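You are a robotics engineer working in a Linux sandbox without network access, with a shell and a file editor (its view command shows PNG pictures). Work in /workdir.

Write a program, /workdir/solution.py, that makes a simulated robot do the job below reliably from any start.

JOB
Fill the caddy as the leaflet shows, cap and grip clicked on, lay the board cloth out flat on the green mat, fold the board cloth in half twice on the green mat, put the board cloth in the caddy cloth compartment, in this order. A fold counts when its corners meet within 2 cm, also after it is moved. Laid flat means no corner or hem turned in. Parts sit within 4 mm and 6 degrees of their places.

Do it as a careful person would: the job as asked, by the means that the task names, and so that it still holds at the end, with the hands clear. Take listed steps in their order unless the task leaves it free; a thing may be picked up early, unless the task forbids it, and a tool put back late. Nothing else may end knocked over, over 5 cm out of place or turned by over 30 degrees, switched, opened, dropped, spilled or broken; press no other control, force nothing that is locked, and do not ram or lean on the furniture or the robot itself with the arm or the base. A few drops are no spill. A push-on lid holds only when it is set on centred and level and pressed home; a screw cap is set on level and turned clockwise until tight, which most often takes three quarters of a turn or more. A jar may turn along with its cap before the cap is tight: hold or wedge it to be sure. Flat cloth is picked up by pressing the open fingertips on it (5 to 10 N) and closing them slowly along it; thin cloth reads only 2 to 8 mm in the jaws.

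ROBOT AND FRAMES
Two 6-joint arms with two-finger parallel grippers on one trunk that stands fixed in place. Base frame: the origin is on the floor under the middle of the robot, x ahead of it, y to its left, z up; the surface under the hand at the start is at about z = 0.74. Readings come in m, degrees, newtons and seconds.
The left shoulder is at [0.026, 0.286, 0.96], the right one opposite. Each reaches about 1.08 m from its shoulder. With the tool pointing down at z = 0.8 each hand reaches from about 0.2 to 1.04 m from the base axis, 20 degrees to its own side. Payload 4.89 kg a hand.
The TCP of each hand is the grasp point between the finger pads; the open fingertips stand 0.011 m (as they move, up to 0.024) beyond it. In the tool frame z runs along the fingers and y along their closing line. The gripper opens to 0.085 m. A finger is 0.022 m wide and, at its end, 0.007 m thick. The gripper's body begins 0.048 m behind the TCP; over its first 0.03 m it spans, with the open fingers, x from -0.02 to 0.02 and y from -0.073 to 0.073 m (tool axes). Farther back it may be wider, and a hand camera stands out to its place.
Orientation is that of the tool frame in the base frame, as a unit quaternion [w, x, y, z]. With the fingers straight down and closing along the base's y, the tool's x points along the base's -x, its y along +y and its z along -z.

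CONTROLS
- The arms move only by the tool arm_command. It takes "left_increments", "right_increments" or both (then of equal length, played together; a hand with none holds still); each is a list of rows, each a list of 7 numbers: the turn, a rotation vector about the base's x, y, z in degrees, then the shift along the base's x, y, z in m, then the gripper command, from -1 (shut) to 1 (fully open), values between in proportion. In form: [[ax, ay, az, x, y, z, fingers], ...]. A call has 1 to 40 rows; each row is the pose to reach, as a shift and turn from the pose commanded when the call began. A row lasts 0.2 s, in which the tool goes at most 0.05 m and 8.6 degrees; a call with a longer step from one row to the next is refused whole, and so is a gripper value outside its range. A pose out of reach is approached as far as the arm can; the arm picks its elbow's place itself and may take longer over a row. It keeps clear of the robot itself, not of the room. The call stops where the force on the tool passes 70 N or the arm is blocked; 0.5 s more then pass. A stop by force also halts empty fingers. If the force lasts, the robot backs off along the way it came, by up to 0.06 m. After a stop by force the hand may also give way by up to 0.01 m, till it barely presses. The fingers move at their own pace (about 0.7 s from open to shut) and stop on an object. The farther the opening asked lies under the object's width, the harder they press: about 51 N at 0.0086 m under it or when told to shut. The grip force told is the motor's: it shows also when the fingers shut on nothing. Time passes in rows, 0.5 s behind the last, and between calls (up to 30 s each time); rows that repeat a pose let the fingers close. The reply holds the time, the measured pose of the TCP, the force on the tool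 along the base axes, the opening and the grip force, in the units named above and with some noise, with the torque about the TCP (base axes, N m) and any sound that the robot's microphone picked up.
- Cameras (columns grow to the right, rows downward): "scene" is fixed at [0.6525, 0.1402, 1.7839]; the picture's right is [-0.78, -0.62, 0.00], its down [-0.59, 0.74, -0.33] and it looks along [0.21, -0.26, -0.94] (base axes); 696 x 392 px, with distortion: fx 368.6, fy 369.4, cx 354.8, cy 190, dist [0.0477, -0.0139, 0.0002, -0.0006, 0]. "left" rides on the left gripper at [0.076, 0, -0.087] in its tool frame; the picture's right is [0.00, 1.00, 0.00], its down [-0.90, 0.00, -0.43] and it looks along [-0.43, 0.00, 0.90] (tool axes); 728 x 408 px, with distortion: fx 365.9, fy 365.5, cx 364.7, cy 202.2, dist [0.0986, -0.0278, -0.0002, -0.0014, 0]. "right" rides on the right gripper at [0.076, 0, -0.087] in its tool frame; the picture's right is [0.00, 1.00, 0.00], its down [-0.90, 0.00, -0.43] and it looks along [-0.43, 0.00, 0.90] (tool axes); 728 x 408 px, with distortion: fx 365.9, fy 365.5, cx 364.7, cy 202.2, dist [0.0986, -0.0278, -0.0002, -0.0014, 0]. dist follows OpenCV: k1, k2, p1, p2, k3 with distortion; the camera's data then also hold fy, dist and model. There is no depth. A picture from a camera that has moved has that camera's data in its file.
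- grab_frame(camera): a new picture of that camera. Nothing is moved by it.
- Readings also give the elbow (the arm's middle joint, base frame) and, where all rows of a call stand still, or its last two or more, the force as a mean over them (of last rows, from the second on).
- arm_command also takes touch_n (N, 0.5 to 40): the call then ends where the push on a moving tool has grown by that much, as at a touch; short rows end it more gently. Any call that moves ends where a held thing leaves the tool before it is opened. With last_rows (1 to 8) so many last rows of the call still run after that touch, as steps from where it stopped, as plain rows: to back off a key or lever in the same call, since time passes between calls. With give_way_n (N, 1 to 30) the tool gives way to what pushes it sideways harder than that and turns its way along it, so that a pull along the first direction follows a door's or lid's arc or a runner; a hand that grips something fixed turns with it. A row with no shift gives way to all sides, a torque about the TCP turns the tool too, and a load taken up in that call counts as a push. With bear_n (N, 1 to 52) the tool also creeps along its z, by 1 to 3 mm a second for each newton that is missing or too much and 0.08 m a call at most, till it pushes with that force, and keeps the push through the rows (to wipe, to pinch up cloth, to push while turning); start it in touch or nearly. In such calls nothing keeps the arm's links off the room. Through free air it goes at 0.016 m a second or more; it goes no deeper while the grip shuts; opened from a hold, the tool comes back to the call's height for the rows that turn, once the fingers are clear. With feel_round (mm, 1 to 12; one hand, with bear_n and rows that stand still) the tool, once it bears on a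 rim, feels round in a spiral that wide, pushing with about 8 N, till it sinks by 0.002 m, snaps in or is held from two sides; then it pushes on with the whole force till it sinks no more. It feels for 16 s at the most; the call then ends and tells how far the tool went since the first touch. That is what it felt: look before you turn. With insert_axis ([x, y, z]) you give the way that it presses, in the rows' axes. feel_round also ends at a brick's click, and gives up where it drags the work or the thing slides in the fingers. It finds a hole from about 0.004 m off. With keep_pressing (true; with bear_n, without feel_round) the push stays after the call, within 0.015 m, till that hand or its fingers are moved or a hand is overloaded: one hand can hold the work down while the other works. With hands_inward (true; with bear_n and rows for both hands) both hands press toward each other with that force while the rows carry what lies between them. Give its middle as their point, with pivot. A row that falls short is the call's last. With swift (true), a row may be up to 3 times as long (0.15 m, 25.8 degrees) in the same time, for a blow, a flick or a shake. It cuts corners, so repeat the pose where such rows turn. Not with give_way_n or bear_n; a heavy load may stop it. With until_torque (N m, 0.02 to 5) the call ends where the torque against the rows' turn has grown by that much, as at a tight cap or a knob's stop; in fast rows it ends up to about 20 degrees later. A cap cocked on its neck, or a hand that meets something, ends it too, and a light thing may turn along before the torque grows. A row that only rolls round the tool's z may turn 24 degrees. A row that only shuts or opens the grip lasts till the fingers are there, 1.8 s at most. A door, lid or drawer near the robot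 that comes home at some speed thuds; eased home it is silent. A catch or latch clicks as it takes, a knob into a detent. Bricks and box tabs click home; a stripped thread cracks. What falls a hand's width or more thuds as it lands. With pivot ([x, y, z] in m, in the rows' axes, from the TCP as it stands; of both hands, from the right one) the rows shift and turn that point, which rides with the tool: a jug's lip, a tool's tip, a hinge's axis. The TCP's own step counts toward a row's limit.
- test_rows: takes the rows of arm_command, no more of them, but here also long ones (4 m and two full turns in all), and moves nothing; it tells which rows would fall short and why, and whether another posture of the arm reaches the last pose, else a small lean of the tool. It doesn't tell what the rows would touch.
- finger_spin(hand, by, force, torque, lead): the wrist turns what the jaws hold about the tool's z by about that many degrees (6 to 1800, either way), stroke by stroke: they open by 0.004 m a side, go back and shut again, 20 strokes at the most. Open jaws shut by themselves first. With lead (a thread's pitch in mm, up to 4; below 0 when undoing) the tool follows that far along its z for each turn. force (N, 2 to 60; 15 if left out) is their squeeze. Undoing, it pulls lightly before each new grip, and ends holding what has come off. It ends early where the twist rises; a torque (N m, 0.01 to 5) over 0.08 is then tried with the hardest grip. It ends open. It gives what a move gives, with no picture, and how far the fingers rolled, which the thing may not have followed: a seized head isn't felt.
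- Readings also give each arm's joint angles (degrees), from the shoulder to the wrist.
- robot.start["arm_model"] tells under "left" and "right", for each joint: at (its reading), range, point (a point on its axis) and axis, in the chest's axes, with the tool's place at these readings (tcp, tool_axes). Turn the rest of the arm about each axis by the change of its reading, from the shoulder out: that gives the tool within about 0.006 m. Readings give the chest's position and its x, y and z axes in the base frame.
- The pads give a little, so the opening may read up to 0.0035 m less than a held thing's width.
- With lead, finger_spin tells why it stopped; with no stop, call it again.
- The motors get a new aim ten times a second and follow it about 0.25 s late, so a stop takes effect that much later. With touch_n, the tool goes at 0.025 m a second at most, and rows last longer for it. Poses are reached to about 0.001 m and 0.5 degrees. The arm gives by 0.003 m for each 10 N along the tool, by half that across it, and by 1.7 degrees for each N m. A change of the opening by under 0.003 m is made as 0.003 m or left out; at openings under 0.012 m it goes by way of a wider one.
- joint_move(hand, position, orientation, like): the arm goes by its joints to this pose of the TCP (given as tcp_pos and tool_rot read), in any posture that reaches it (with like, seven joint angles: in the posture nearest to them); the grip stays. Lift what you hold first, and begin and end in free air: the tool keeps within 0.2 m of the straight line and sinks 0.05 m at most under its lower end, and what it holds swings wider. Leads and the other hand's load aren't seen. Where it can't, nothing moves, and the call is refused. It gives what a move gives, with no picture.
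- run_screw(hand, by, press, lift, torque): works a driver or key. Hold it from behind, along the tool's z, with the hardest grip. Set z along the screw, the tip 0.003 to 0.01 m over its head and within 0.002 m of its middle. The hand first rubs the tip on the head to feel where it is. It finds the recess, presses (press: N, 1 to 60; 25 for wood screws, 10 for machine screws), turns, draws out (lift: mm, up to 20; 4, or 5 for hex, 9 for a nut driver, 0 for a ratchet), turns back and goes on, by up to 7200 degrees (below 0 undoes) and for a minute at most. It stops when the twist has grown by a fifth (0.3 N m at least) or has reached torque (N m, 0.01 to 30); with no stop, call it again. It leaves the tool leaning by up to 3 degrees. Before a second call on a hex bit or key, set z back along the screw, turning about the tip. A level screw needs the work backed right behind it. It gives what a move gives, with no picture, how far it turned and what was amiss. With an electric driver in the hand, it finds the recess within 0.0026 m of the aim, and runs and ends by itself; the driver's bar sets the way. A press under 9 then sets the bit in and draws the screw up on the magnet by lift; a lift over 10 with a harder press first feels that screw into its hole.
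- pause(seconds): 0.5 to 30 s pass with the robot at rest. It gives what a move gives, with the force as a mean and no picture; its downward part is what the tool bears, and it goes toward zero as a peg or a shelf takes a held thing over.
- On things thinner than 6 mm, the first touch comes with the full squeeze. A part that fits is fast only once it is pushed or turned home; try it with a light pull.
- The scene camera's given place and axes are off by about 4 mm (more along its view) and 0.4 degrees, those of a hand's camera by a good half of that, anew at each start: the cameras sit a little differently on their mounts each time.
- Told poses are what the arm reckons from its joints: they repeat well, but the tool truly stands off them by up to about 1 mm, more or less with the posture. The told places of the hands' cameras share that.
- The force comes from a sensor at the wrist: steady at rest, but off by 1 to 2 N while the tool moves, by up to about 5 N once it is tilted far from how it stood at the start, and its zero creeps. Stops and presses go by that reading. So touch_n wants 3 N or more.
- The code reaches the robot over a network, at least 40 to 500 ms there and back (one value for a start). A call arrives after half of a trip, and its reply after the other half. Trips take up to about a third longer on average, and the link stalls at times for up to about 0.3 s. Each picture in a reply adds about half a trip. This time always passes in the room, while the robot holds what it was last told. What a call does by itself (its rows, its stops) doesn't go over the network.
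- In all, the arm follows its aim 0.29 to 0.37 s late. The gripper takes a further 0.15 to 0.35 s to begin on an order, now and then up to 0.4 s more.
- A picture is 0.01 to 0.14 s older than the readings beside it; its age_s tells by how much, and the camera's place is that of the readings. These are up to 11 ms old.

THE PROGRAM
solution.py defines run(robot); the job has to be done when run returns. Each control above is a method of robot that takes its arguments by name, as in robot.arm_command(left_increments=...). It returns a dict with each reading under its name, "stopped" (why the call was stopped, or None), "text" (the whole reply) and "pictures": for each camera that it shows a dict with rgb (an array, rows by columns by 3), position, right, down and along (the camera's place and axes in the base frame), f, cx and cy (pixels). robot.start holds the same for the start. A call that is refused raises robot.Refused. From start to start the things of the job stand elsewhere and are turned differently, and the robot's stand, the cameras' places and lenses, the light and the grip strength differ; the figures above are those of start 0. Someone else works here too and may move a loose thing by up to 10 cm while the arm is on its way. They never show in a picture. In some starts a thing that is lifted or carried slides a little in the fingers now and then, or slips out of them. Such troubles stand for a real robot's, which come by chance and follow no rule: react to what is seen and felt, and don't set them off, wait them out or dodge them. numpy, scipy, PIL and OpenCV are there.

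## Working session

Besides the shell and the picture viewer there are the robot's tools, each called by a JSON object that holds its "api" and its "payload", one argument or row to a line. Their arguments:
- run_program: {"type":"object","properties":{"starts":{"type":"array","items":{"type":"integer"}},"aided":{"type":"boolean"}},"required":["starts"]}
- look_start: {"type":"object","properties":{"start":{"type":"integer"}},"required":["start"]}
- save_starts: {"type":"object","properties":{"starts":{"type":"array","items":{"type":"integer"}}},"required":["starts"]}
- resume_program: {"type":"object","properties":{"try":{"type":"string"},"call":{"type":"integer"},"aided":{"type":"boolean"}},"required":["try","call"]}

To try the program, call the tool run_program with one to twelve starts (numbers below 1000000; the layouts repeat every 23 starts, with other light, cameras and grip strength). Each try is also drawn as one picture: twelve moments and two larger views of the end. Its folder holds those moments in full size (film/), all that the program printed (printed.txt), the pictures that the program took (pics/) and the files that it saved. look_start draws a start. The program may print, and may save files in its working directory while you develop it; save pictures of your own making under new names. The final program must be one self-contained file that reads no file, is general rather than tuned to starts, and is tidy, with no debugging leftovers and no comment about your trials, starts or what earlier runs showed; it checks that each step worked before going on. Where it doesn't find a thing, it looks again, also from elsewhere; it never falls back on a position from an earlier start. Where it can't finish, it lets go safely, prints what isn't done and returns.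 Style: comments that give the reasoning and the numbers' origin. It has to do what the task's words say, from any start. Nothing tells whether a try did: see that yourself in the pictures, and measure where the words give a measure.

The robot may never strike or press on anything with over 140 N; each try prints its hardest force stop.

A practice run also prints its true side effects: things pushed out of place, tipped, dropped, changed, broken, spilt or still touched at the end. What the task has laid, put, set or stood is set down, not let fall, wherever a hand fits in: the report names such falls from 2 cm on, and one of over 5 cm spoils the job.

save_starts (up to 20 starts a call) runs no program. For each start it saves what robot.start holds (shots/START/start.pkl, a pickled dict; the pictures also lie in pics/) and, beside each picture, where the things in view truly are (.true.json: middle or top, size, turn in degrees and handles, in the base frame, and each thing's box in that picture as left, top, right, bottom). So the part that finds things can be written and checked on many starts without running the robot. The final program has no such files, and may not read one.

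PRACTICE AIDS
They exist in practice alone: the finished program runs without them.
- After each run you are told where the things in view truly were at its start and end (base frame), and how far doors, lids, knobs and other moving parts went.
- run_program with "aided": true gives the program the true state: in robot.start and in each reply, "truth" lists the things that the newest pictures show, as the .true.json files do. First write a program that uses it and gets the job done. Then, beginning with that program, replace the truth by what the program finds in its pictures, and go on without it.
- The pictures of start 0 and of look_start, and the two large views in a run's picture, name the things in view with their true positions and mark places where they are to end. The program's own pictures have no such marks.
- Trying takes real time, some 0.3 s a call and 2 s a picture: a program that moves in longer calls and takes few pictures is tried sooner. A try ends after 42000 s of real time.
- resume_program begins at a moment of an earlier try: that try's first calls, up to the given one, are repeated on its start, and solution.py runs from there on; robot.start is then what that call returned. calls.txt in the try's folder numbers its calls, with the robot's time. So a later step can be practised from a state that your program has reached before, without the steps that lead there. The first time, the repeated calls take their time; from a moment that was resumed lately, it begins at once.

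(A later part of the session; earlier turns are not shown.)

```bash
cd /workdir && ls src dev runs | head -150 && wc -l src/*.py && cat dev/build.sh
```

```text
dev:
a.png
b.png
build.sh
c1.py
chk.py
cl.py
core.py
e1.py
e10.py
e11.py
e12.py
e13.py
e14.py
e15.py
e16.py
e17.py
e18.py
e19.py
e2.py
e20.py
e21.py
e22.py
e23.py
e3.py
e4.py
e5.py
e6.py
e7.py
e8.py
e9.py
g1.py
g2.py
k1.py
k2.py
lay.py
lib0.py
m1.py
m2.py
rect.py
sheet.py
sheet0.png
sheet1.png
sheet2.png
sheet3.png
showc.py
tile.py
v.py
v1.py
v10.py
v11.py
v12.py
v2.py
v3.py
v4.py
v5.py
v6.py
v7.py
v8.py
v9.py

runs:
002_start1
004_start0
005_start9
006_start17
006_start4
006_start7
006_start9
007_start0
007_start10
007_start12
007_start17
007_start18
007_start19
007_start2
007_start21
007_start22
007_start4
007_start7
007_start9
008_start0
008_start10
008_start17
008_start18
008_start19
008_start2
008_start21
008_start7
008_start9
009_start32
009_start5
009_start7
009_start8
009_start9
010_start32
010_start5
010_start8
010_start9
011_start32
011_start8
011_start9
012_start9
013_start9
014_start9
015_start9
016_start9
017_start9
018_start9
019_start9
020_start9
021_start9
022_start9
023_start9
024_start9
025_start9
026_start9
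027_start9
028_start9
029_start9
030_start9
031_start9
032_start9
033_start9
034_start9
035_start9
036_start9
037_start9
038_start9
039_start9
040_start22
041_start0
041_start22
041_start7
042_start1
042_start11
042_start13
042_start16
042_start2
042_start21
042_start3
042_start5
042_start6
042_start8
042_start9

src:
a_base.py
b_things.py
c_eyes.py
  274 src/a_base.py
  143 src/b_things.py
  241 src/c_eyes.py
  230 src/c_see.py
  442 src/d_kit.py
    8 src/t_kit.py
   24 src/t_survey.py
   46 src/t_truth.py
   12 src/z_dbg.py
 1420 total
#!/bin/bash
# build.sh files... -> solution.py
cd /workdir/src; for f in "$@"; do cat $f; echo; echo; done > ../solution.py; python3 -m py_compile ../solution.py && wc -l ../solution.py
```

```bash
cd /workdir && cat src/a_base.py src/z_dbg.py
```

```text
"""Fill the board-care caddy, then spread, fold and stow the board cloth.

Lengths are in metres, angles in degrees, forces in newtons, all in the base frame.
A pose is a pair (position, rotation matrix).
"""
import cv2
import numpy as np
from scipy.optimize import linear_sum_assignment
from scipy.spatial.transform import Rotation
np.set_printoptions(precision=4, suppress=True, linewidth=170)  #DBG

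LEFT, RIGHT = HANDS = ('left', 'right')
SIDE = {LEFT: -1, RIGHT: 1}
TABLE = 0.74
UP = np.array([0., 0., 1.])


class Trouble(Exception):
    """A step that did not work, even after it was tried again."""


# ---------------------------------------------------------------- geometry

def unit(v):
    v = np.asarray(v, float)
    return v / np.maximum(np.linalg.norm(v, axis=-1, keepdims=True), 1e-12)


def norm(v):
    return np.linalg.norm(v, axis=-1)


def turn(vector):
    return Rotation.from_rotvec(vector, degrees=True).as_matrix()


def turn_of(R):
    return Rotation.from_matrix(R).as_rotvec(degrees=True)


def rx(angle):
    return turn(np.multiply.outer(angle, [1., 0., 0.]))


def ry(angle):
    return turn(np.multiply.outer(angle, [0., 1., 0.]))


def rz(angle):
    return turn(np.multiply.outer(angle, UP))


def at(xy, z):
    return np.array([xy[0], xy[1], z], float)


def bearing(v):
    return np.degrees(np.arctan2(v[1], v[0]))


def heading(angle):
    return np.array([np.cos(np.radians(angle)), np.sin(np.radians(angle))])


def wrap(angle, period=360):
    return (angle + period / 2) % period - period / 2


def grid(*axes):
    """Every combination of the given values, one to a row."""
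    return np.stack(np.meshgrid(*axes, indexing='ij'), -1).reshape(-1, len(axes)).astype(float)


def tool(spin=0., lean=0., roll=0.):
    """Fingers down, leaning toward the bearing `spin`, with the camera on the side behind."""
    return rz(spin) @ ry(-np.asarray(lean)) @ rx(roll) @ np.diag([-1., 1., -1.])


# ---------------------------------------------------------------- the arms' shape

# From robot.start["arm_model"]: the first joints stand here, upper arm and forearm span 0.817,
# the wrist is set off by 0.134 and 0.1, and the TCP lies 0.242 beyond it.
BASE = {LEFT: np.array([0.06, 0.42, 0.96]), RIGHT: np.array([0.06, -0.42, 0.96])}
MAX_STRETCH, MAX_ROLL = 0.806, 172
CAMERA, SIGHT = np.array([0.076, 0., -0.087]), unit([-0.43, 0., 0.90])
OPEN = 0.085


def wrist(hand, p, z):
    """The wrist's centre, the normal of the arm's plane and the middle wrist joint's axis."""
    centre = p - 0.242 * z
    d = centre - BASE[hand]
    offset = np.arcsin(np.minimum(0.134 / np.hypot(d[..., 0], d[..., 1]), 1))
    swing = np.arctan2(d[..., 1], d[..., 0]) - SIDE[hand] * offset
    normal = np.stack([-np.sin(swing), np.cos(swing), 0 * swing], -1)
    return centre, normal, unit(np.cross(z, normal))


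def posture(hand, p, R):
    """How far the arm is stretched, and how far its last joint is rolled."""
    z, x = R[..., 2], R[..., 0]
    centre, normal, axis = wrist(hand, p, z)
    stretch = norm(centre - 0.1 * axis - SIDE[hand] * 0.134 * normal - BASE[hand])
    return stretch, np.degrees(np.arctan2((np.cross(axis, x) * z).sum(-1), -(axis * x).sum(-1)))


def in_reach(hand, p, R):
    stretch, roll = posture(hand, p, R)
    return (stretch < MAX_STRETCH) & (abs(roll) < MAX_ROLL)


def rolled(hand, p, z, roll):
    """The orientation that has its fingers along z and the last joint at that roll."""
    x = turn(-z * roll) @ -wrist(hand, p, z)[2]
    return np.stack([x, np.cross(z, x), z], -1)


def tip(gap):
    """How far the fingertips stand beyond the TCP: they swing on 57 mm links, 11 to 24.5 mm."""
    return -0.0323 + np.sqrt(0.057 ** 2 - (gap / 2 - 0.005) ** 2)


def clearance(hand, p, R, gap, balls):
    """For each pose, the least room between the hand or forearm and the balls (x, y, z, radius)."""
    if not len(balls):
        return np.ones(len(p))
    X = balls[:, :3].astype(np.float32)
    q = ((X - p[:, None]) @ R).astype(np.float32)
    q[..., 1] = abs(q[..., 1])

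    def box(low, high):
        return norm(np.maximum(np.maximum(np.float32(low) - q, q - np.float32(high)), 0))

    def link(a, b):
        d, e = X - a[:, None], (b - a)[:, None]
        share = np.clip((d * e).sum(-1) / (e * e).sum(-1), 0, 1)
        return norm(d - share[..., None] * e) - 0.045

    centre, normal, axis = wrist(hand, p, R[..., 2])
    bend = centre - 0.1 * axis
    forearm = bend - SIDE[hand] * 0.134 * normal
    barrel = np.hypot(np.maximum(norm(q[..., :2]) - 0.039, 0),
                      np.maximum(abs(q[..., 2] + 0.18) - 0.105, 0))
    room = np.min([box([-0.011, gap / 2, -0.03], [0.011, gap / 2 + 0.012, tip(gap)]),  # fingers
                   box([-0.02, 0, -0.08], [0.02, gap / 2 + 0.03, -0.03]),              # knuckles
                   box([0.03, 0, -0.125], [0.10, 0.022, -0.07]),                       # camera
                   box([-0.056, 0, -0.128], [0, 0.018, -0.084]),                       # plug box
                   barrel, link(centre + 0.02 * axis, bend), link(bend, forearm),
                   link(forearm, forearm + 0.2 * unit(BASE[hand] - forearm))], 0)
    return (room - balls[:, 3]).min(1)


def lowest(p, R, gap):
    """The height of the hand's lowest point."""
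    corners = np.vstack([grid([-0.011, 0.011], [-gap / 2 - 0.007, gap / 2 + 0.007], [tip(gap)]),
                         grid([-0.02, 0.02], [-gap / 2 - 0.03, gap / 2 + 0.03], [-0.03]),
                         grid([-0.056, 0.10], [-0.022, 0.022], [-0.075]),
                         grid([-0.04, 0.04], [-0.04, 0.04], [-0.08, -0.28])])
    return p[..., 2] + (R[..., 2, :] @ corners.T).min(-1)


# ---------------------------------------------------------------- moving

class Arms:
    """Moves to poses in the base frame, on top of the robot's rows of increments."""

    def __init__(self, robot):
        self.robot, self.last = robot, robot.start
        self.gap = {hand: OPEN for hand in HANDS}   # the openings asked for
        self.heard = ''

    def pos(self, hand):
        return np.array(self.last[hand + '_tcp_pos'])

    def rot(self, hand):
        return Rotation.from_quat(np.roll(self.last[hand + '_tool_rot'], -1)).as_matrix()

    def pose(self, hand):
        return self.pos(hand), self.rot(hand)

    def opening(self, hand):
        return self.last[hand + '_finger_gap']

    def force(self, hand):
        return np.array(self.last.get(hand + '_mean force', self.last[hand + '_force']))

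    def torque(self, hand):
        return np.array(self.last[hand + '_wrist_torque'])

    def send(self, paths, gaps=None, **options):
        """Play one pose to a row for each hand. True if every row was reached."""
        gaps, done = gaps or {}, 0
        count = len(next(iter(paths.values())))
        finished = True
        while done < count and finished:
            rows = {}
            for hand, path in paths.items():
                p0, R0 = self.pose(hand)
                rows[hand] = []
                for k in range(done, min(done + 40, count)):
                    swing = turn_of(path[k][1] @ R0.T)
                    if norm(swing) > 165:   # a rotation vector would jump at half a turn
                        break
                    gap = gaps[hand][k] if hand in gaps else self.gap[hand]
                    rows[hand].append([*map(float, swing), *map(float, path[k][0] - p0),
                                       float(np.clip(2 * gap / OPEN - 1, -1, 1))])
            size = min(map(len, rows.values()))
            self.last = self.robot.arm_command(
                **{hand + '_increments': rows[hand][:size] for hand in rows}, **options)
            done += size
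            self.heard += self.last['text']
            finished = not self.last['stopped'] and 'out of reach' not in self.last['text']
            self.tell(options)  #DBG
        self.gap.update({hand: gaps[hand][-1] for hand in gaps})
        return finished

    def tell(self, options):  #DBG
        for l in self.last['text'].split('\n'):  #DBG
            if 'force on the tool changed' in l or ('touch_n' in options and 'touch' in l and 'sound' not in l): continue  #DBG
            if any(w in l for w in ('reach', 'sound', 'heard', 'stopped', 'click', 'went', 'left the')): dbg('   !', self.last['time'], l[:230])  #DBG

    def go(self, ways, step=0.045, hold=0, ease=False, **options):
        """Move each hand through its poses in straight lines, `step` to a row.

        The last joint's roll is blended, so that it never winds past its end. `hold` rows of
        standing still follow. An orientation of None keeps the one before.
        """
        ways = {hand: [way] if isinstance(way, tuple) else way for hand, way in ways.items()}
        paths = {hand: [] for hand in ways}
        now = {hand: self.pose(hand) for hand in ways}
        for leg in zip(*ways.values()):
            goal = {hand: (np.array(p, float), now[hand][1] if R is None else R)
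                    for hand, (p, R) in zip(ways, leg)}
            rolls = {hand: (posture(hand, *now[hand])[1], posture(hand, *goal[hand])[1])
                     for hand in ways}
            count = 1
            for hand in ways:
                length = norm(goal[hand][0] - now[hand][0])
                swing = np.degrees(np.arccos(min(1, now[hand][1][:, 2] @ goal[hand][1][:, 2])))
                # A row may turn by 8.6 degrees; the arm's own swing adds to the roll.
                count = max(count, length / step,
                            (abs(rolls[hand][1] - rolls[hand][0]) + swing) / 7.5 + 15 * length)
            count = int(np.ceil(count * (1.5 if ease else 1)))
            for hand in ways:
                (p0, R0), (p1, R1), (roll0, roll1) = now[hand], goal[hand], rolls[hand]
                for t in np.arange(1, count + 1) / count:
                    t = t * t * (3 - 2 * t) if ease else t
                    p, z = p0 + t * (p1 - p0), unit(R0[:, 2] + t * (R1[:, 2] - R0[:, 2]))
                    paths[hand].append((p, rolled(hand, p, z, roll0 + t * (roll1 - roll0))))
            now = goal
        return self.send({hand: path + path[-1:] * hold for hand, path in paths.items()}, **options)

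    def move(self, hand, *poses, **options):
        return self.go({hand: list(poses)}, **options)

    def travel(self, hand, *poses):
        """Move through free air, and come to rest."""
        if not self.move(hand, *poses, hold=1) and self.last['stopped']:
            raise Trouble(f'the {hand} hand was stopped on its way')

    def shift(self, hand, by, **options):
        return self.move(hand, (self.pos(hand) + by, None), **options)

    def grip(self, gaps, rows=1, hold=0, **options):
        """Bring the jaws to these openings, evenly over so many rows."""
        steps = {hand: [*np.linspace(self.gap[hand], gap, rows + 1)[1:], *[gap] * hold]
                 for hand, gap in gaps.items()}
        return self.send({hand: [self.pose(hand)] * (rows + hold) for hand in gaps}, steps, **options)

    def picture(self, camera):
        reply = self.robot.grab_frame(camera=camera)
        self.truth = reply.get('truth')  #DBG
        keep(self, reply['pictures'][camera], camera)  #DBG
        return reply['pictures'][camera]
import pickle, os  #DBG
_LOG = []  #DBG
_N = [0]  #DBG
def dbg(*a, loud=False):  #DBG
    line = ' '.join(('%.4f' % x if isinstance(x, float) else str(x)) for x in a)  #DBG
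    open('log.txt', 'a').write(line + '\n')  #DBG
    if loud: print(line)  #DBG
def keep(arms, pic, camera):  #DBG
    _N[0] += 1; name = 'v%03d_%s' % (_N[0], camera)  #DBG
    cv2.imwrite(name + '.png', pic['rgb'][:, :, ::-1])  #DBG
    pickle.dump(dict({k: v for k, v in pic.items() if k != 'rgb'}, truth=arms.truth, camera=camera, state={k: v for k, v in arms.last.items() if k.startswith(('left', 'right', 'time'))}), open(name + '.pkl', 'wb'))  #DBG
    dbg('  pic', name, arms.last['time'])  #DBG
```

```bash
cd /workdir && cat src/b_things.py src/c_see.py
```

```text
# ---------------------------------------------------------------- the things of the kit
# Sizes were measured in close-ups from the hand camera. Each thing's origin is the middle
# of its foot, with z up.

def ring(radius, z, x=0., y=0., count=32):
    angles = np.arange(count) * 2 * np.pi / count
    return np.stack([x + radius * np.cos(angles), y + radius * np.sin(angles), z + 0 * angles], 1)


def balls_along(xs, ys, zs, radius):
    points = grid(xs, ys, zs)
    return np.c_[points, np.full(len(points), radius)]


class Shape:
    """A part: its convex outline, the balls that stand for it as an obstacle, and its grip."""

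    def __init__(self, colour, outline, balls, width, height, length=None, grip_z=None,
                 plain=(), printed=()):
        self.colour, self.outline, self.balls = colour, outline, balls
        self.width, self.height = width, height
        self.length = length     # boxes only: along their x
        self.grip_z = grip_z     # tall parts only: where the TCP takes them
        self.plain = plain       # round parts only: heights that show the pure colour
        self.printed = printed   # spans of height where print or a white piece breaks the outline


def box_shape(colour, height, inset=0.):
    half = np.array([0.0545, 0.0235])
    outline = np.vstack([grid(*np.outer(half - inset, [-1, 1]), [0]),
                         grid(*np.outer(half, [-1, 1]), [0.008, height])])
    balls = balls_along(np.linspace(-0.047, 0.047, 7), [-0.016, 0, 0.016], [0.014], 0.009)
    return Shape(colour, outline, balls, 2 * half[1], height, length=2 * half[0])


def round_shape(colour, profile, height, **more):
    radius = max(r for r, _ in profile)
    zs = np.arange(height - 0.006, 0, -0.012)
    balls = balls_along([0], [0], zs, radius)
    balls[:, 3] = np.interp(zs, [z for _, z in profile], [r for r, _ in profile])
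    outline = np.vstack([ring(r, z) for r, z in profile])
    return Shape(colour, outline, balls, 2 * radius, height, **more)


PENS = ('black pen', 'blue pen', 'red pen', 'green pen')
PEN_BAND = 0.098    # the white ring under a pen's cap
SHAPES = {
    'pad': box_shape('black', 0.014, inset=0.0009),
    'grip': box_shape('yellow', 0.022),
    'bottle': round_shape('teal', [(0.02, 0.001), (0.02, 0.076), (0.0175, 0.084), (0.0125, 0.089)],
                          0.116, grip_z=0.076, plain=(0.01, 0.07, 0.08), printed=[(0.008, 0.062), (0.086, 1)]),
    'cap': round_shape('teal', [(0.0125, 0), (0.0125, 0.029), (0.0115, 0.03)], 0.03, plain=(0.01, 0.028)),
    **{pen: round_shape(pen.split()[0], [(0.0078, 0), (0.0078, 0.131), (0.0065, 0.134)], 0.134,
                        grip_z=0.121, plain=(0.115, 0.135), printed=[(0.029, 0.104)])
       for pen in PENS},
}
BOTTLE_NECK = np.vstack([ring(0.012, 0.089), ring(0.011, 0.103), ring(0.006, 0.116)])
RACK_FLOOR, RACK_TOP = 0.005, 0.031

# The caddy: a cloth compartment at -y, and at +y a block with the holes.
CADDY_HALF, CADDY_TOP, CADDY_FLOOR = np.array([0.105, 0.156]), 0.036, 0.004
COMPARTMENT = np.array([0., -0.052, CADDY_FLOOR])
RECESS, BOTTLE_HOLE = np.array([-0.0342, 0.0815, 0.031]), np.array([0.074, 0.104, 0.005])
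PEN_HOLES = [np.array([-0.082 + 0.036 * k, 0.134, 0.005]) for k in range(4)]
DOTS = [at(hole - [0, 0.0174, 0], CADDY_TOP) for hole in PEN_HOLES]
CADDY_MARKS = [*(ring(0.00865, CADDY_TOP - 0.001, *hole[:2]) for hole in PEN_HOLES),
               *(ring(0.0043, CADDY_TOP, *dot[:2]) for dot in DOTS),
               ring(0.021, CADDY_TOP - 0.001, *BOTTLE_HOLE[:2])]
MAT_HALF, MAT_Z = np.array([0.183, 0.167]), TABLE + 0.002
CADDY_BALLS = np.vstack([
    balls_along([-0.102, 0.102], np.arange(-0.153, 0.05, 0.017), [0.026], 0.006),
    balls_along(np.linspace(-0.102, 0.102, 13), [-0.153], [0.026], 0.006),
    balls_along(np.linspace(-0.095, 0.095, 10), np.linspace(0.057, 0.146, 5), [0.024], 0.012)])


class Thing:
    def __init__(self, name, p, R=None, sunk=-1., contents=()):
        self.name, self.p = name, np.array(p, float)
        self.R = np.eye(3) if R is None else R
        self.shape = SHAPES.get(name)
        self.sunk = sunk            # up to this height it is out of sight in a hole
        self.contents = contents    # the things that it carries, in its own frame
        self.match = self.views = 0

    def rated(self, match, views):
        self.match, self.views = match, views
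        return self

    @property
    def yaw(self):
        return bearing(self.R[:, 0])

    @property
    def upright(self):
        return self.R[2, 2] > 0.95

    @property
    def middle(self):
        return self.place([0, 0, self.shape.height / 2] if self.shape else [0, 0, 0])

    def place(self, local):
        """Points of the thing's own frame in the base frame."""
        return self.p + np.asarray(local, float) @ self.R.T

    def posed(self, p, R):
        return Thing(self.name, p, R, self.sunk, self.contents)

    def out_of(self, p, R):
        """This thing, given in the frame (p, R), in the base frame."""
        return self.posed(p + R @ self.p, R @ self.R)

    def into(self, p, R):
        return self.posed(R.T @ (self.p - p), R.T @ self.R)

    def carried(self):
        return [thing.out_of(self.p, self.R) for thing in self.contents]

    def moved(self, by):
        """The same thing, shifted by[:3] and turned by[3:] about its middle."""
        swing, middle = turn(by[3:]), self.middle
        return self.posed(middle + by[:3] + swing @ (self.p - middle), swing @ self.R)

    def pieces(self):
        """The convex pieces by which it is known in a picture, with their colours."""
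        if self.name == 'caddy':
            return [(mark, 'mark') for mark in CADDY_MARKS]
        if self.name == 'mat':
            return [(grid(*np.outer(MAT_HALF, [-1, 1]), [0]), 'mat')]
        return [(self.shape.outline, self.shape.colour)]

    def hides(self, other, eye):
        return (self.shape is not None and self.name != other.name
                and (other.shape is None or norm(self.middle - eye) < norm(other.middle - eye)))

    def balls(self):
        local = CADDY_BALLS if self.name == 'caddy' else self.shape.balls
        return np.c_[self.place(local[:, :3]), local[:, 3]]


def room_between(balls, others):
    if not len(others):
        return 1.
    return (norm(balls[:, None, :3] - others[:, :3]) - balls[:, None, 3] - others[:, 3]).min()
# ---------------------------------------------------------------- pictures

def looks(colour, rgb):
    """Which pixels have this colour. They are scaled so that the bare table reads 1, 1, 1.

    On that scale the grip reads 1.1, 0.87, 0.24, the cloth 0.88, 0.46, 0.21, the bottle
    0.28, 0.69, 0.68, the mat 0.29, 0.46, 0.39, the caddy 0.72, 0.75, 0.8 and the pad 0.3.
    """
    total = rgb.sum(-1) + 0.05
    r, g, b = (rgb[..., k] / total for k in range(3))
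    return {
        'yellow': lambda: (g - b > 0.15) & (g > 0.66 * r) & (r > g),
        'orange': lambda: (r - g > 0.12) & (g - b > 0.03) & (g < 0.68 * r),
        'red': lambda: (r - g > 0.2) & (g - b < 0.06),
        'green': lambda: (g - b > 0.13) & (g - r > 0.15),
        'blue': lambda: b - np.maximum(r, g) > 0.12,
        'teal': lambda: (b - r > 0.145) & (g - r > 0.13) & (b - g < 0.08),
        'mat': lambda: (g - r > 0.07) & (b - r < 0.16) & (g - b > 0.02) & (g - b < 0.15),
        'black': lambda: (total < 1.55) & (abs(g - r) < 0.06) & (abs(b - g) < 0.06),
        'ink': lambda: total < 1.9,
        'grey': lambda: (total > 1.2) & (b - r > 0.018) & (b - r < 0.08) & (abs(2 * g - r - b) < 0.04),
    }[colour]()


def tint(colour, rgb):
    """How much of the colour there is: 0 for any grey, about 1 for the thing that has it."""
    r, g, b = np.moveaxis(rgb, -1, 0) / (rgb.sum(-1) + 0.05)
    return {'yellow': (np.minimum(r, g) - b) / 0.23, 'teal': (np.minimum(g, b) - r) / 0.2,
            'red': (r - np.maximum(g, b)) / 0.45, 'green': (g - np.maximum(r, b)) / 0.2,
            'blue': (b - np.maximum(r, g)) / 0.35, 'mat': (g - r) / 0.16}[colour]


def border(colour, inside, outside):
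    """Whether a step from one colour to the next can be the border of a thing of that colour."""
    if colour == 'mark':    # a hole or a dot, in the caddy's plain top
        return (inside.min(-1) < 0.8 * outside.min(-1)) & (outside.min(-1) > 0.7 * outside.max(-1))
    if colour == 'black':   # also against the mat, and against the caddy's shaded walls
        return looks(colour, inside) & (outside.sum(-1) > 1.3 * inside.sum(-1))
    # Glossy sides, seen at a glance, keep only a third of their colour.
    return (tint(colour, inside) > 0.27) & (tint(colour, outside) < 0.55 * tint(colour, inside))


class Picture:
    """A camera's picture. `mount` is that camera's error: three shifts, three turns."""

    def __init__(self, data, mount, hand=None):
        self.data, self.mount = data, mount
        self.axes = np.stack([data['right'], data['down'], data['along']], 1)
        rgb = cv2.GaussianBlur(data['rgb'].astype(np.float32), (0, 0), 0.7)
        plain = rgb[rgb.min(2) > 0.7 * rgb.max(2)]
        level = plain.sum(1)
        low, high = np.percentile(level, [65, 92])
        self.rgb = rgb / np.median(plain[(level >= low) & (level <= high)], 0)
        self.size = np.array(rgb.shape[1::-1])
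        self.free = np.ones(rgb.shape[:2], np.uint8)    # not covered by the hand's own fingers
        if hand:
            p, R, gap = hand
            for side in (-1, 1):
                pad = grid([-0.012, 0.012], [gap / 2 - 0.001, gap / 2 + 0.009], [tip(gap) + 0.001, -0.02])
                link = np.vstack([grid([-0.013, 0.013], [gap / 2 - 0.001, gap / 2 + 0.019], [tip(gap) - 0.022]),
                                  grid([-0.021, 0.021], [gap / 2 - 0.008, gap / 2 + 0.02], [tip(gap) - 0.04]),
                                  grid([-0.021, 0.021], [gap / 2 - 0.02, 0.075], [-0.06])])
                for points in (pad, link):
                    self.cover(self.free, p + points * [1, side, 1] @ R.T)

    @property
    def eye(self):
        return self.data['position'] + self.axes @ self.mount[:3]

    def rays(self, X, nudge=0):
        """Points in the camera's own frame."""
        mount = self.mount + nudge
        return ((X - self.data['position']) @ self.axes - mount[:3]) @ turn(mount[3:])

    def project(self, X, nudge=0):
        d = self.rays(np.asarray(X, float), nudge)
        x, y = (d[..., k] / np.maximum(d[..., 2], 1e-3) for k in (0, 1))
        k1, k2, p1, p2, _ = self.data['dist']
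        r2 = np.minimum(x * x + y * y, 2.)    # the lens's formula turns back outside the picture
        k = 1 + r2 * (k1 + r2 * k2)
        u = x * k + 2 * p1 * x * y + p2 * (r2 + 2 * np.minimum(x * x, 2))
        v = y * k + 2 * p2 * x * y + p1 * (r2 + 2 * np.minimum(y * y, 2))
        return np.stack([self.data['f'] * u + self.data['cx'],
                         self.data['fy'] * v + self.data['cy']], -1).clip(-3000, 3000)

    def cover(self, mask, X):
        cv2.fillConvexPoly(mask, cv2.convexHull(self.project(X).round().astype(np.int32)), 0)

    def sample(self, uv, image=None):
        uv = uv.astype(np.float32)
        return cv2.remap(self.rgb if image is None else image, uv[..., 0], uv[..., 1], cv2.INTER_LINEAR)

    def outline(self, thing, points, colour, reach, free):
        """Points of a convex piece's outline, their normals, and how far off the picture has them."""
        d = self.rays(thing.place(points))
        if d[:, 2].min() < 0.02:
            return None
        flat = self.data['f'] * d[:, :2] / d[:, 2:]
        a = cv2.convexHull(flat.astype(np.float32), returnPoints=False)[:, 0]
        b = np.roll(a, -1)
        ends = np.cumsum(norm(flat[b] - flat[a]))
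        along = np.arange(0.5, ends[-1], 3.)
        k = np.searchsorted(ends, along)
        share = 1 - (ends[k] - along) / norm(flat[b] - flat[a])[k]
        local = points[a[k]] + share[:, None] * (points[b[k]] - points[a[k]])
        normal = unit(flat[b] - flat[a])[k] @ [[0, -1], [1, 0]]
        uv = self.project(thing.place(local))
        shown = self.sample(uv[:, None] + normal[:, None] * [[-3], [3]], free).min(1) > 0
        clear = local[:, 2] >= thing.sunk
        for low, high in thing.shape.printed if thing.shape else ():
            clear &= (local[:, 2] < low) | (local[:, 2] > high)
        shown &= clear
        if not shown.any():
            return None
        local, normal, uv = local[shown], normal[shown], uv[shown]
        t = np.arange(-reach - 2, reach + 2.1, 0.5)
        rgb = self.sample(uv[:, None] + normal[:, None] * t[:, None])
        step = norm(rgb[:, 6:-2] - rgb[:, 2:-6])
        t = t[4:-4]
        score = step * border(colour, rgb[:, :-8], rgb[:, 8:]) * np.exp(-0.5 * (t / reach) ** 2)
        # The edge lies at the middle of the steepest stretch.
        near = abs(t - t[score.argmax(1)][:, None]) < 1.6
        weight = near * np.maximum(step - 0.5 * (step * near).max(1, keepdims=True), 0) + 1e-9
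        offset = (weight * t).sum(1) / weight.sum(1)
        return local, normal, np.where(score.max(1) > 0.015, offset, np.nan), shown.sum() / clear.sum()


# How far a fit may move a thing from its first guess: three shifts, three turns.
STANDING = (0.05, 0.05, 0.0007, 0.1, 0.1, 20)
LYING = (0.05, 0.05, 0.003, 0.5, 0.5, 20)           # on the table, the mat or the caddy's floor
NEARLY_LEVEL = (0.05, 0.05, 0.001, 0.2, 0.2, 10)    # the caddy can rest on the mat's 2 mm edge
ANY_WAY = (0.05, 0.05, 0.02, 20, 20, 20)
IN_HAND = (0.0003, 0.0003, 0.01, 0.2, 0.2, 0.2)     # what slides, slides down


def fit(thing, pictures, freedom, others=(), reaches=(8, 5, 3, 2.5), calibrate=False):
    """Move a thing until its outline lies on the pictures' edges.

    `others` may hide it. With `calibrate` the camera's mount is fitted too. The result has
    `match`, the share of its outline in view that lies on an edge, and `views`, the sum over
    the pictures and its pieces of the share that is in view.
    """
    frees = []
    for picture in pictures:
        frees.append(picture.free.copy())
        for other in [*others, *thing.carried()]:
            if other.hides(thing, picture.eye):
                picture.cover(frees[-1], other.place(other.shape.outline))
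        for bottle in (other for other in [thing, *others] if other.name == 'bottle'):
            picture.cover(frees[-1], bottle.place(BOTTLE_NECK))
    # The mounts are off by some 2.5 mm and 0.25 degrees.
    sigma = np.array([*freedom, *([0.003] * 3 + [0.3] * 3 if calibrate else [])])
    nudges = np.diag(np.tile([1e-4] * 3 + [0.05] * 3, len(sigma) // 6))
    total = np.zeros(len(sigma))
    for reach in reaches:
        slopes, offsets, views = [], [], []
        for picture, free in zip(pictures, frees):
            found = [picture.outline(thing, points, colour, reach, free) for points, colour in thing.pieces()]
            found = [f for f in found if f is not None]
            if found:
                local, normal, offset = (np.concatenate([f[k] for f in found]) for k in range(3))
                uv = picture.project(thing.place(local))
                slopes.append(np.stack([
                    ((picture.project(thing.moved(n[:6]).place(local), n[6:] if calibrate else 0) - uv)
                     * normal).sum(1) / n.sum() for n in nudges], 1))
                offsets.append(offset)
                views.append(sum(f[3] for f in found))
        if not offsets:
            return thing.rated(0, 0)
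        J, r = np.vstack(slopes), np.concatenate(offsets)
        count, J, r = len(r), J[~np.isnan(r)], r[~np.isnan(r)]
        step = np.zeros(len(sigma))
        for scale in np.array([1, 0.5, 0.3, 0.3]) * reach:
            weight = 0.5 / (1 + ((r - J @ step) / scale) ** 2) ** 2
            step = np.linalg.solve(J.T * weight @ J + np.diag(sigma ** -2.),
                                   J.T @ (weight * r) - total / sigma ** 2)
        thing, total = thing.moved(step[:6]), total + step
        if calibrate:
            pictures[0].mount += step[6:]
    return thing.rated(np.sum(abs(r - J @ step) < 0.55 * reach) / count, sum(views))


class Plan:
    """A grid over the table, on which pictures are laid as seen from straight above."""

    def __init__(self, low, high, cell):
        self.low, self.cell = np.array(low[:2], float), cell
        xs, ys = (np.arange(low[k], high[k], cell) for k in (0, 1))
        self.xy = grid(xs, ys).reshape(len(xs), len(ys), 2)

    def where(self, picture, z):
        return picture.project(np.dstack([self.xy, np.full(self.xy.shape[:2], z)]))

    def votes(self, pictures, colour, z):
        """For each cell, the share of the pictures that has the colour at this height."""
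        yes, shown = 0, 0
        for picture in pictures:
            uv = self.where(picture, z)
            free = picture.sample(uv, picture.free) > 0
            yes, shown = yes + (looks(colour, picture.sample(uv)) & free), shown + 1. * free
        return (yes / np.maximum(shown, 1)).astype(np.float32)

    def read(self, image, xy):
        """The image's values at these places."""
        index = np.clip(((xy - self.low) / self.cell).round().astype(int), 0, np.array(image.shape) - 1)
        return image[index[..., 0], index[..., 1]]

    def blur(self, image, width):
        return cv2.GaussianBlur(np.float32(image), (0, 0), width / self.cell)

    def disc(self, radius):
        size = 2 * round(radius / self.cell) + 1
        return cv2.getStructuringElement(cv2.MORPH_ELLIPSE, (size, size))

    def peaks(self, score, count, apart):
        top = (score == cv2.dilate(score, self.disc(apart))) & (score > 0.3 * score.max()) & (score > 0)
        return self.xy[top][np.argsort(-score[top])[:count]]

    def patches(self, mask, least, bridge):
        """The cells of each patch of at least that area, the largest first. Gaps are bridged."""
        mask = cv2.morphologyEx(np.uint8(mask), cv2.MORPH_CLOSE, self.disc(bridge / 2))
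        _, labels, stats, _ = cv2.connectedComponentsWithStats(mask)
        areas = stats[1:, cv2.CC_STAT_AREA] * self.cell ** 2
        return [self.xy[labels == k + 1] for k in np.argsort(-areas) if areas[k] >= least]


def rectangle(xy):
    """The middle of the smallest rectangle round these points, and its long side's bearing."""
    corners = cv2.boxPoints(cv2.minAreaRect(xy.astype(np.float32)))
    return corners.mean(0), bearing(max(corners[1:3] - corners[:2], key=norm))
```

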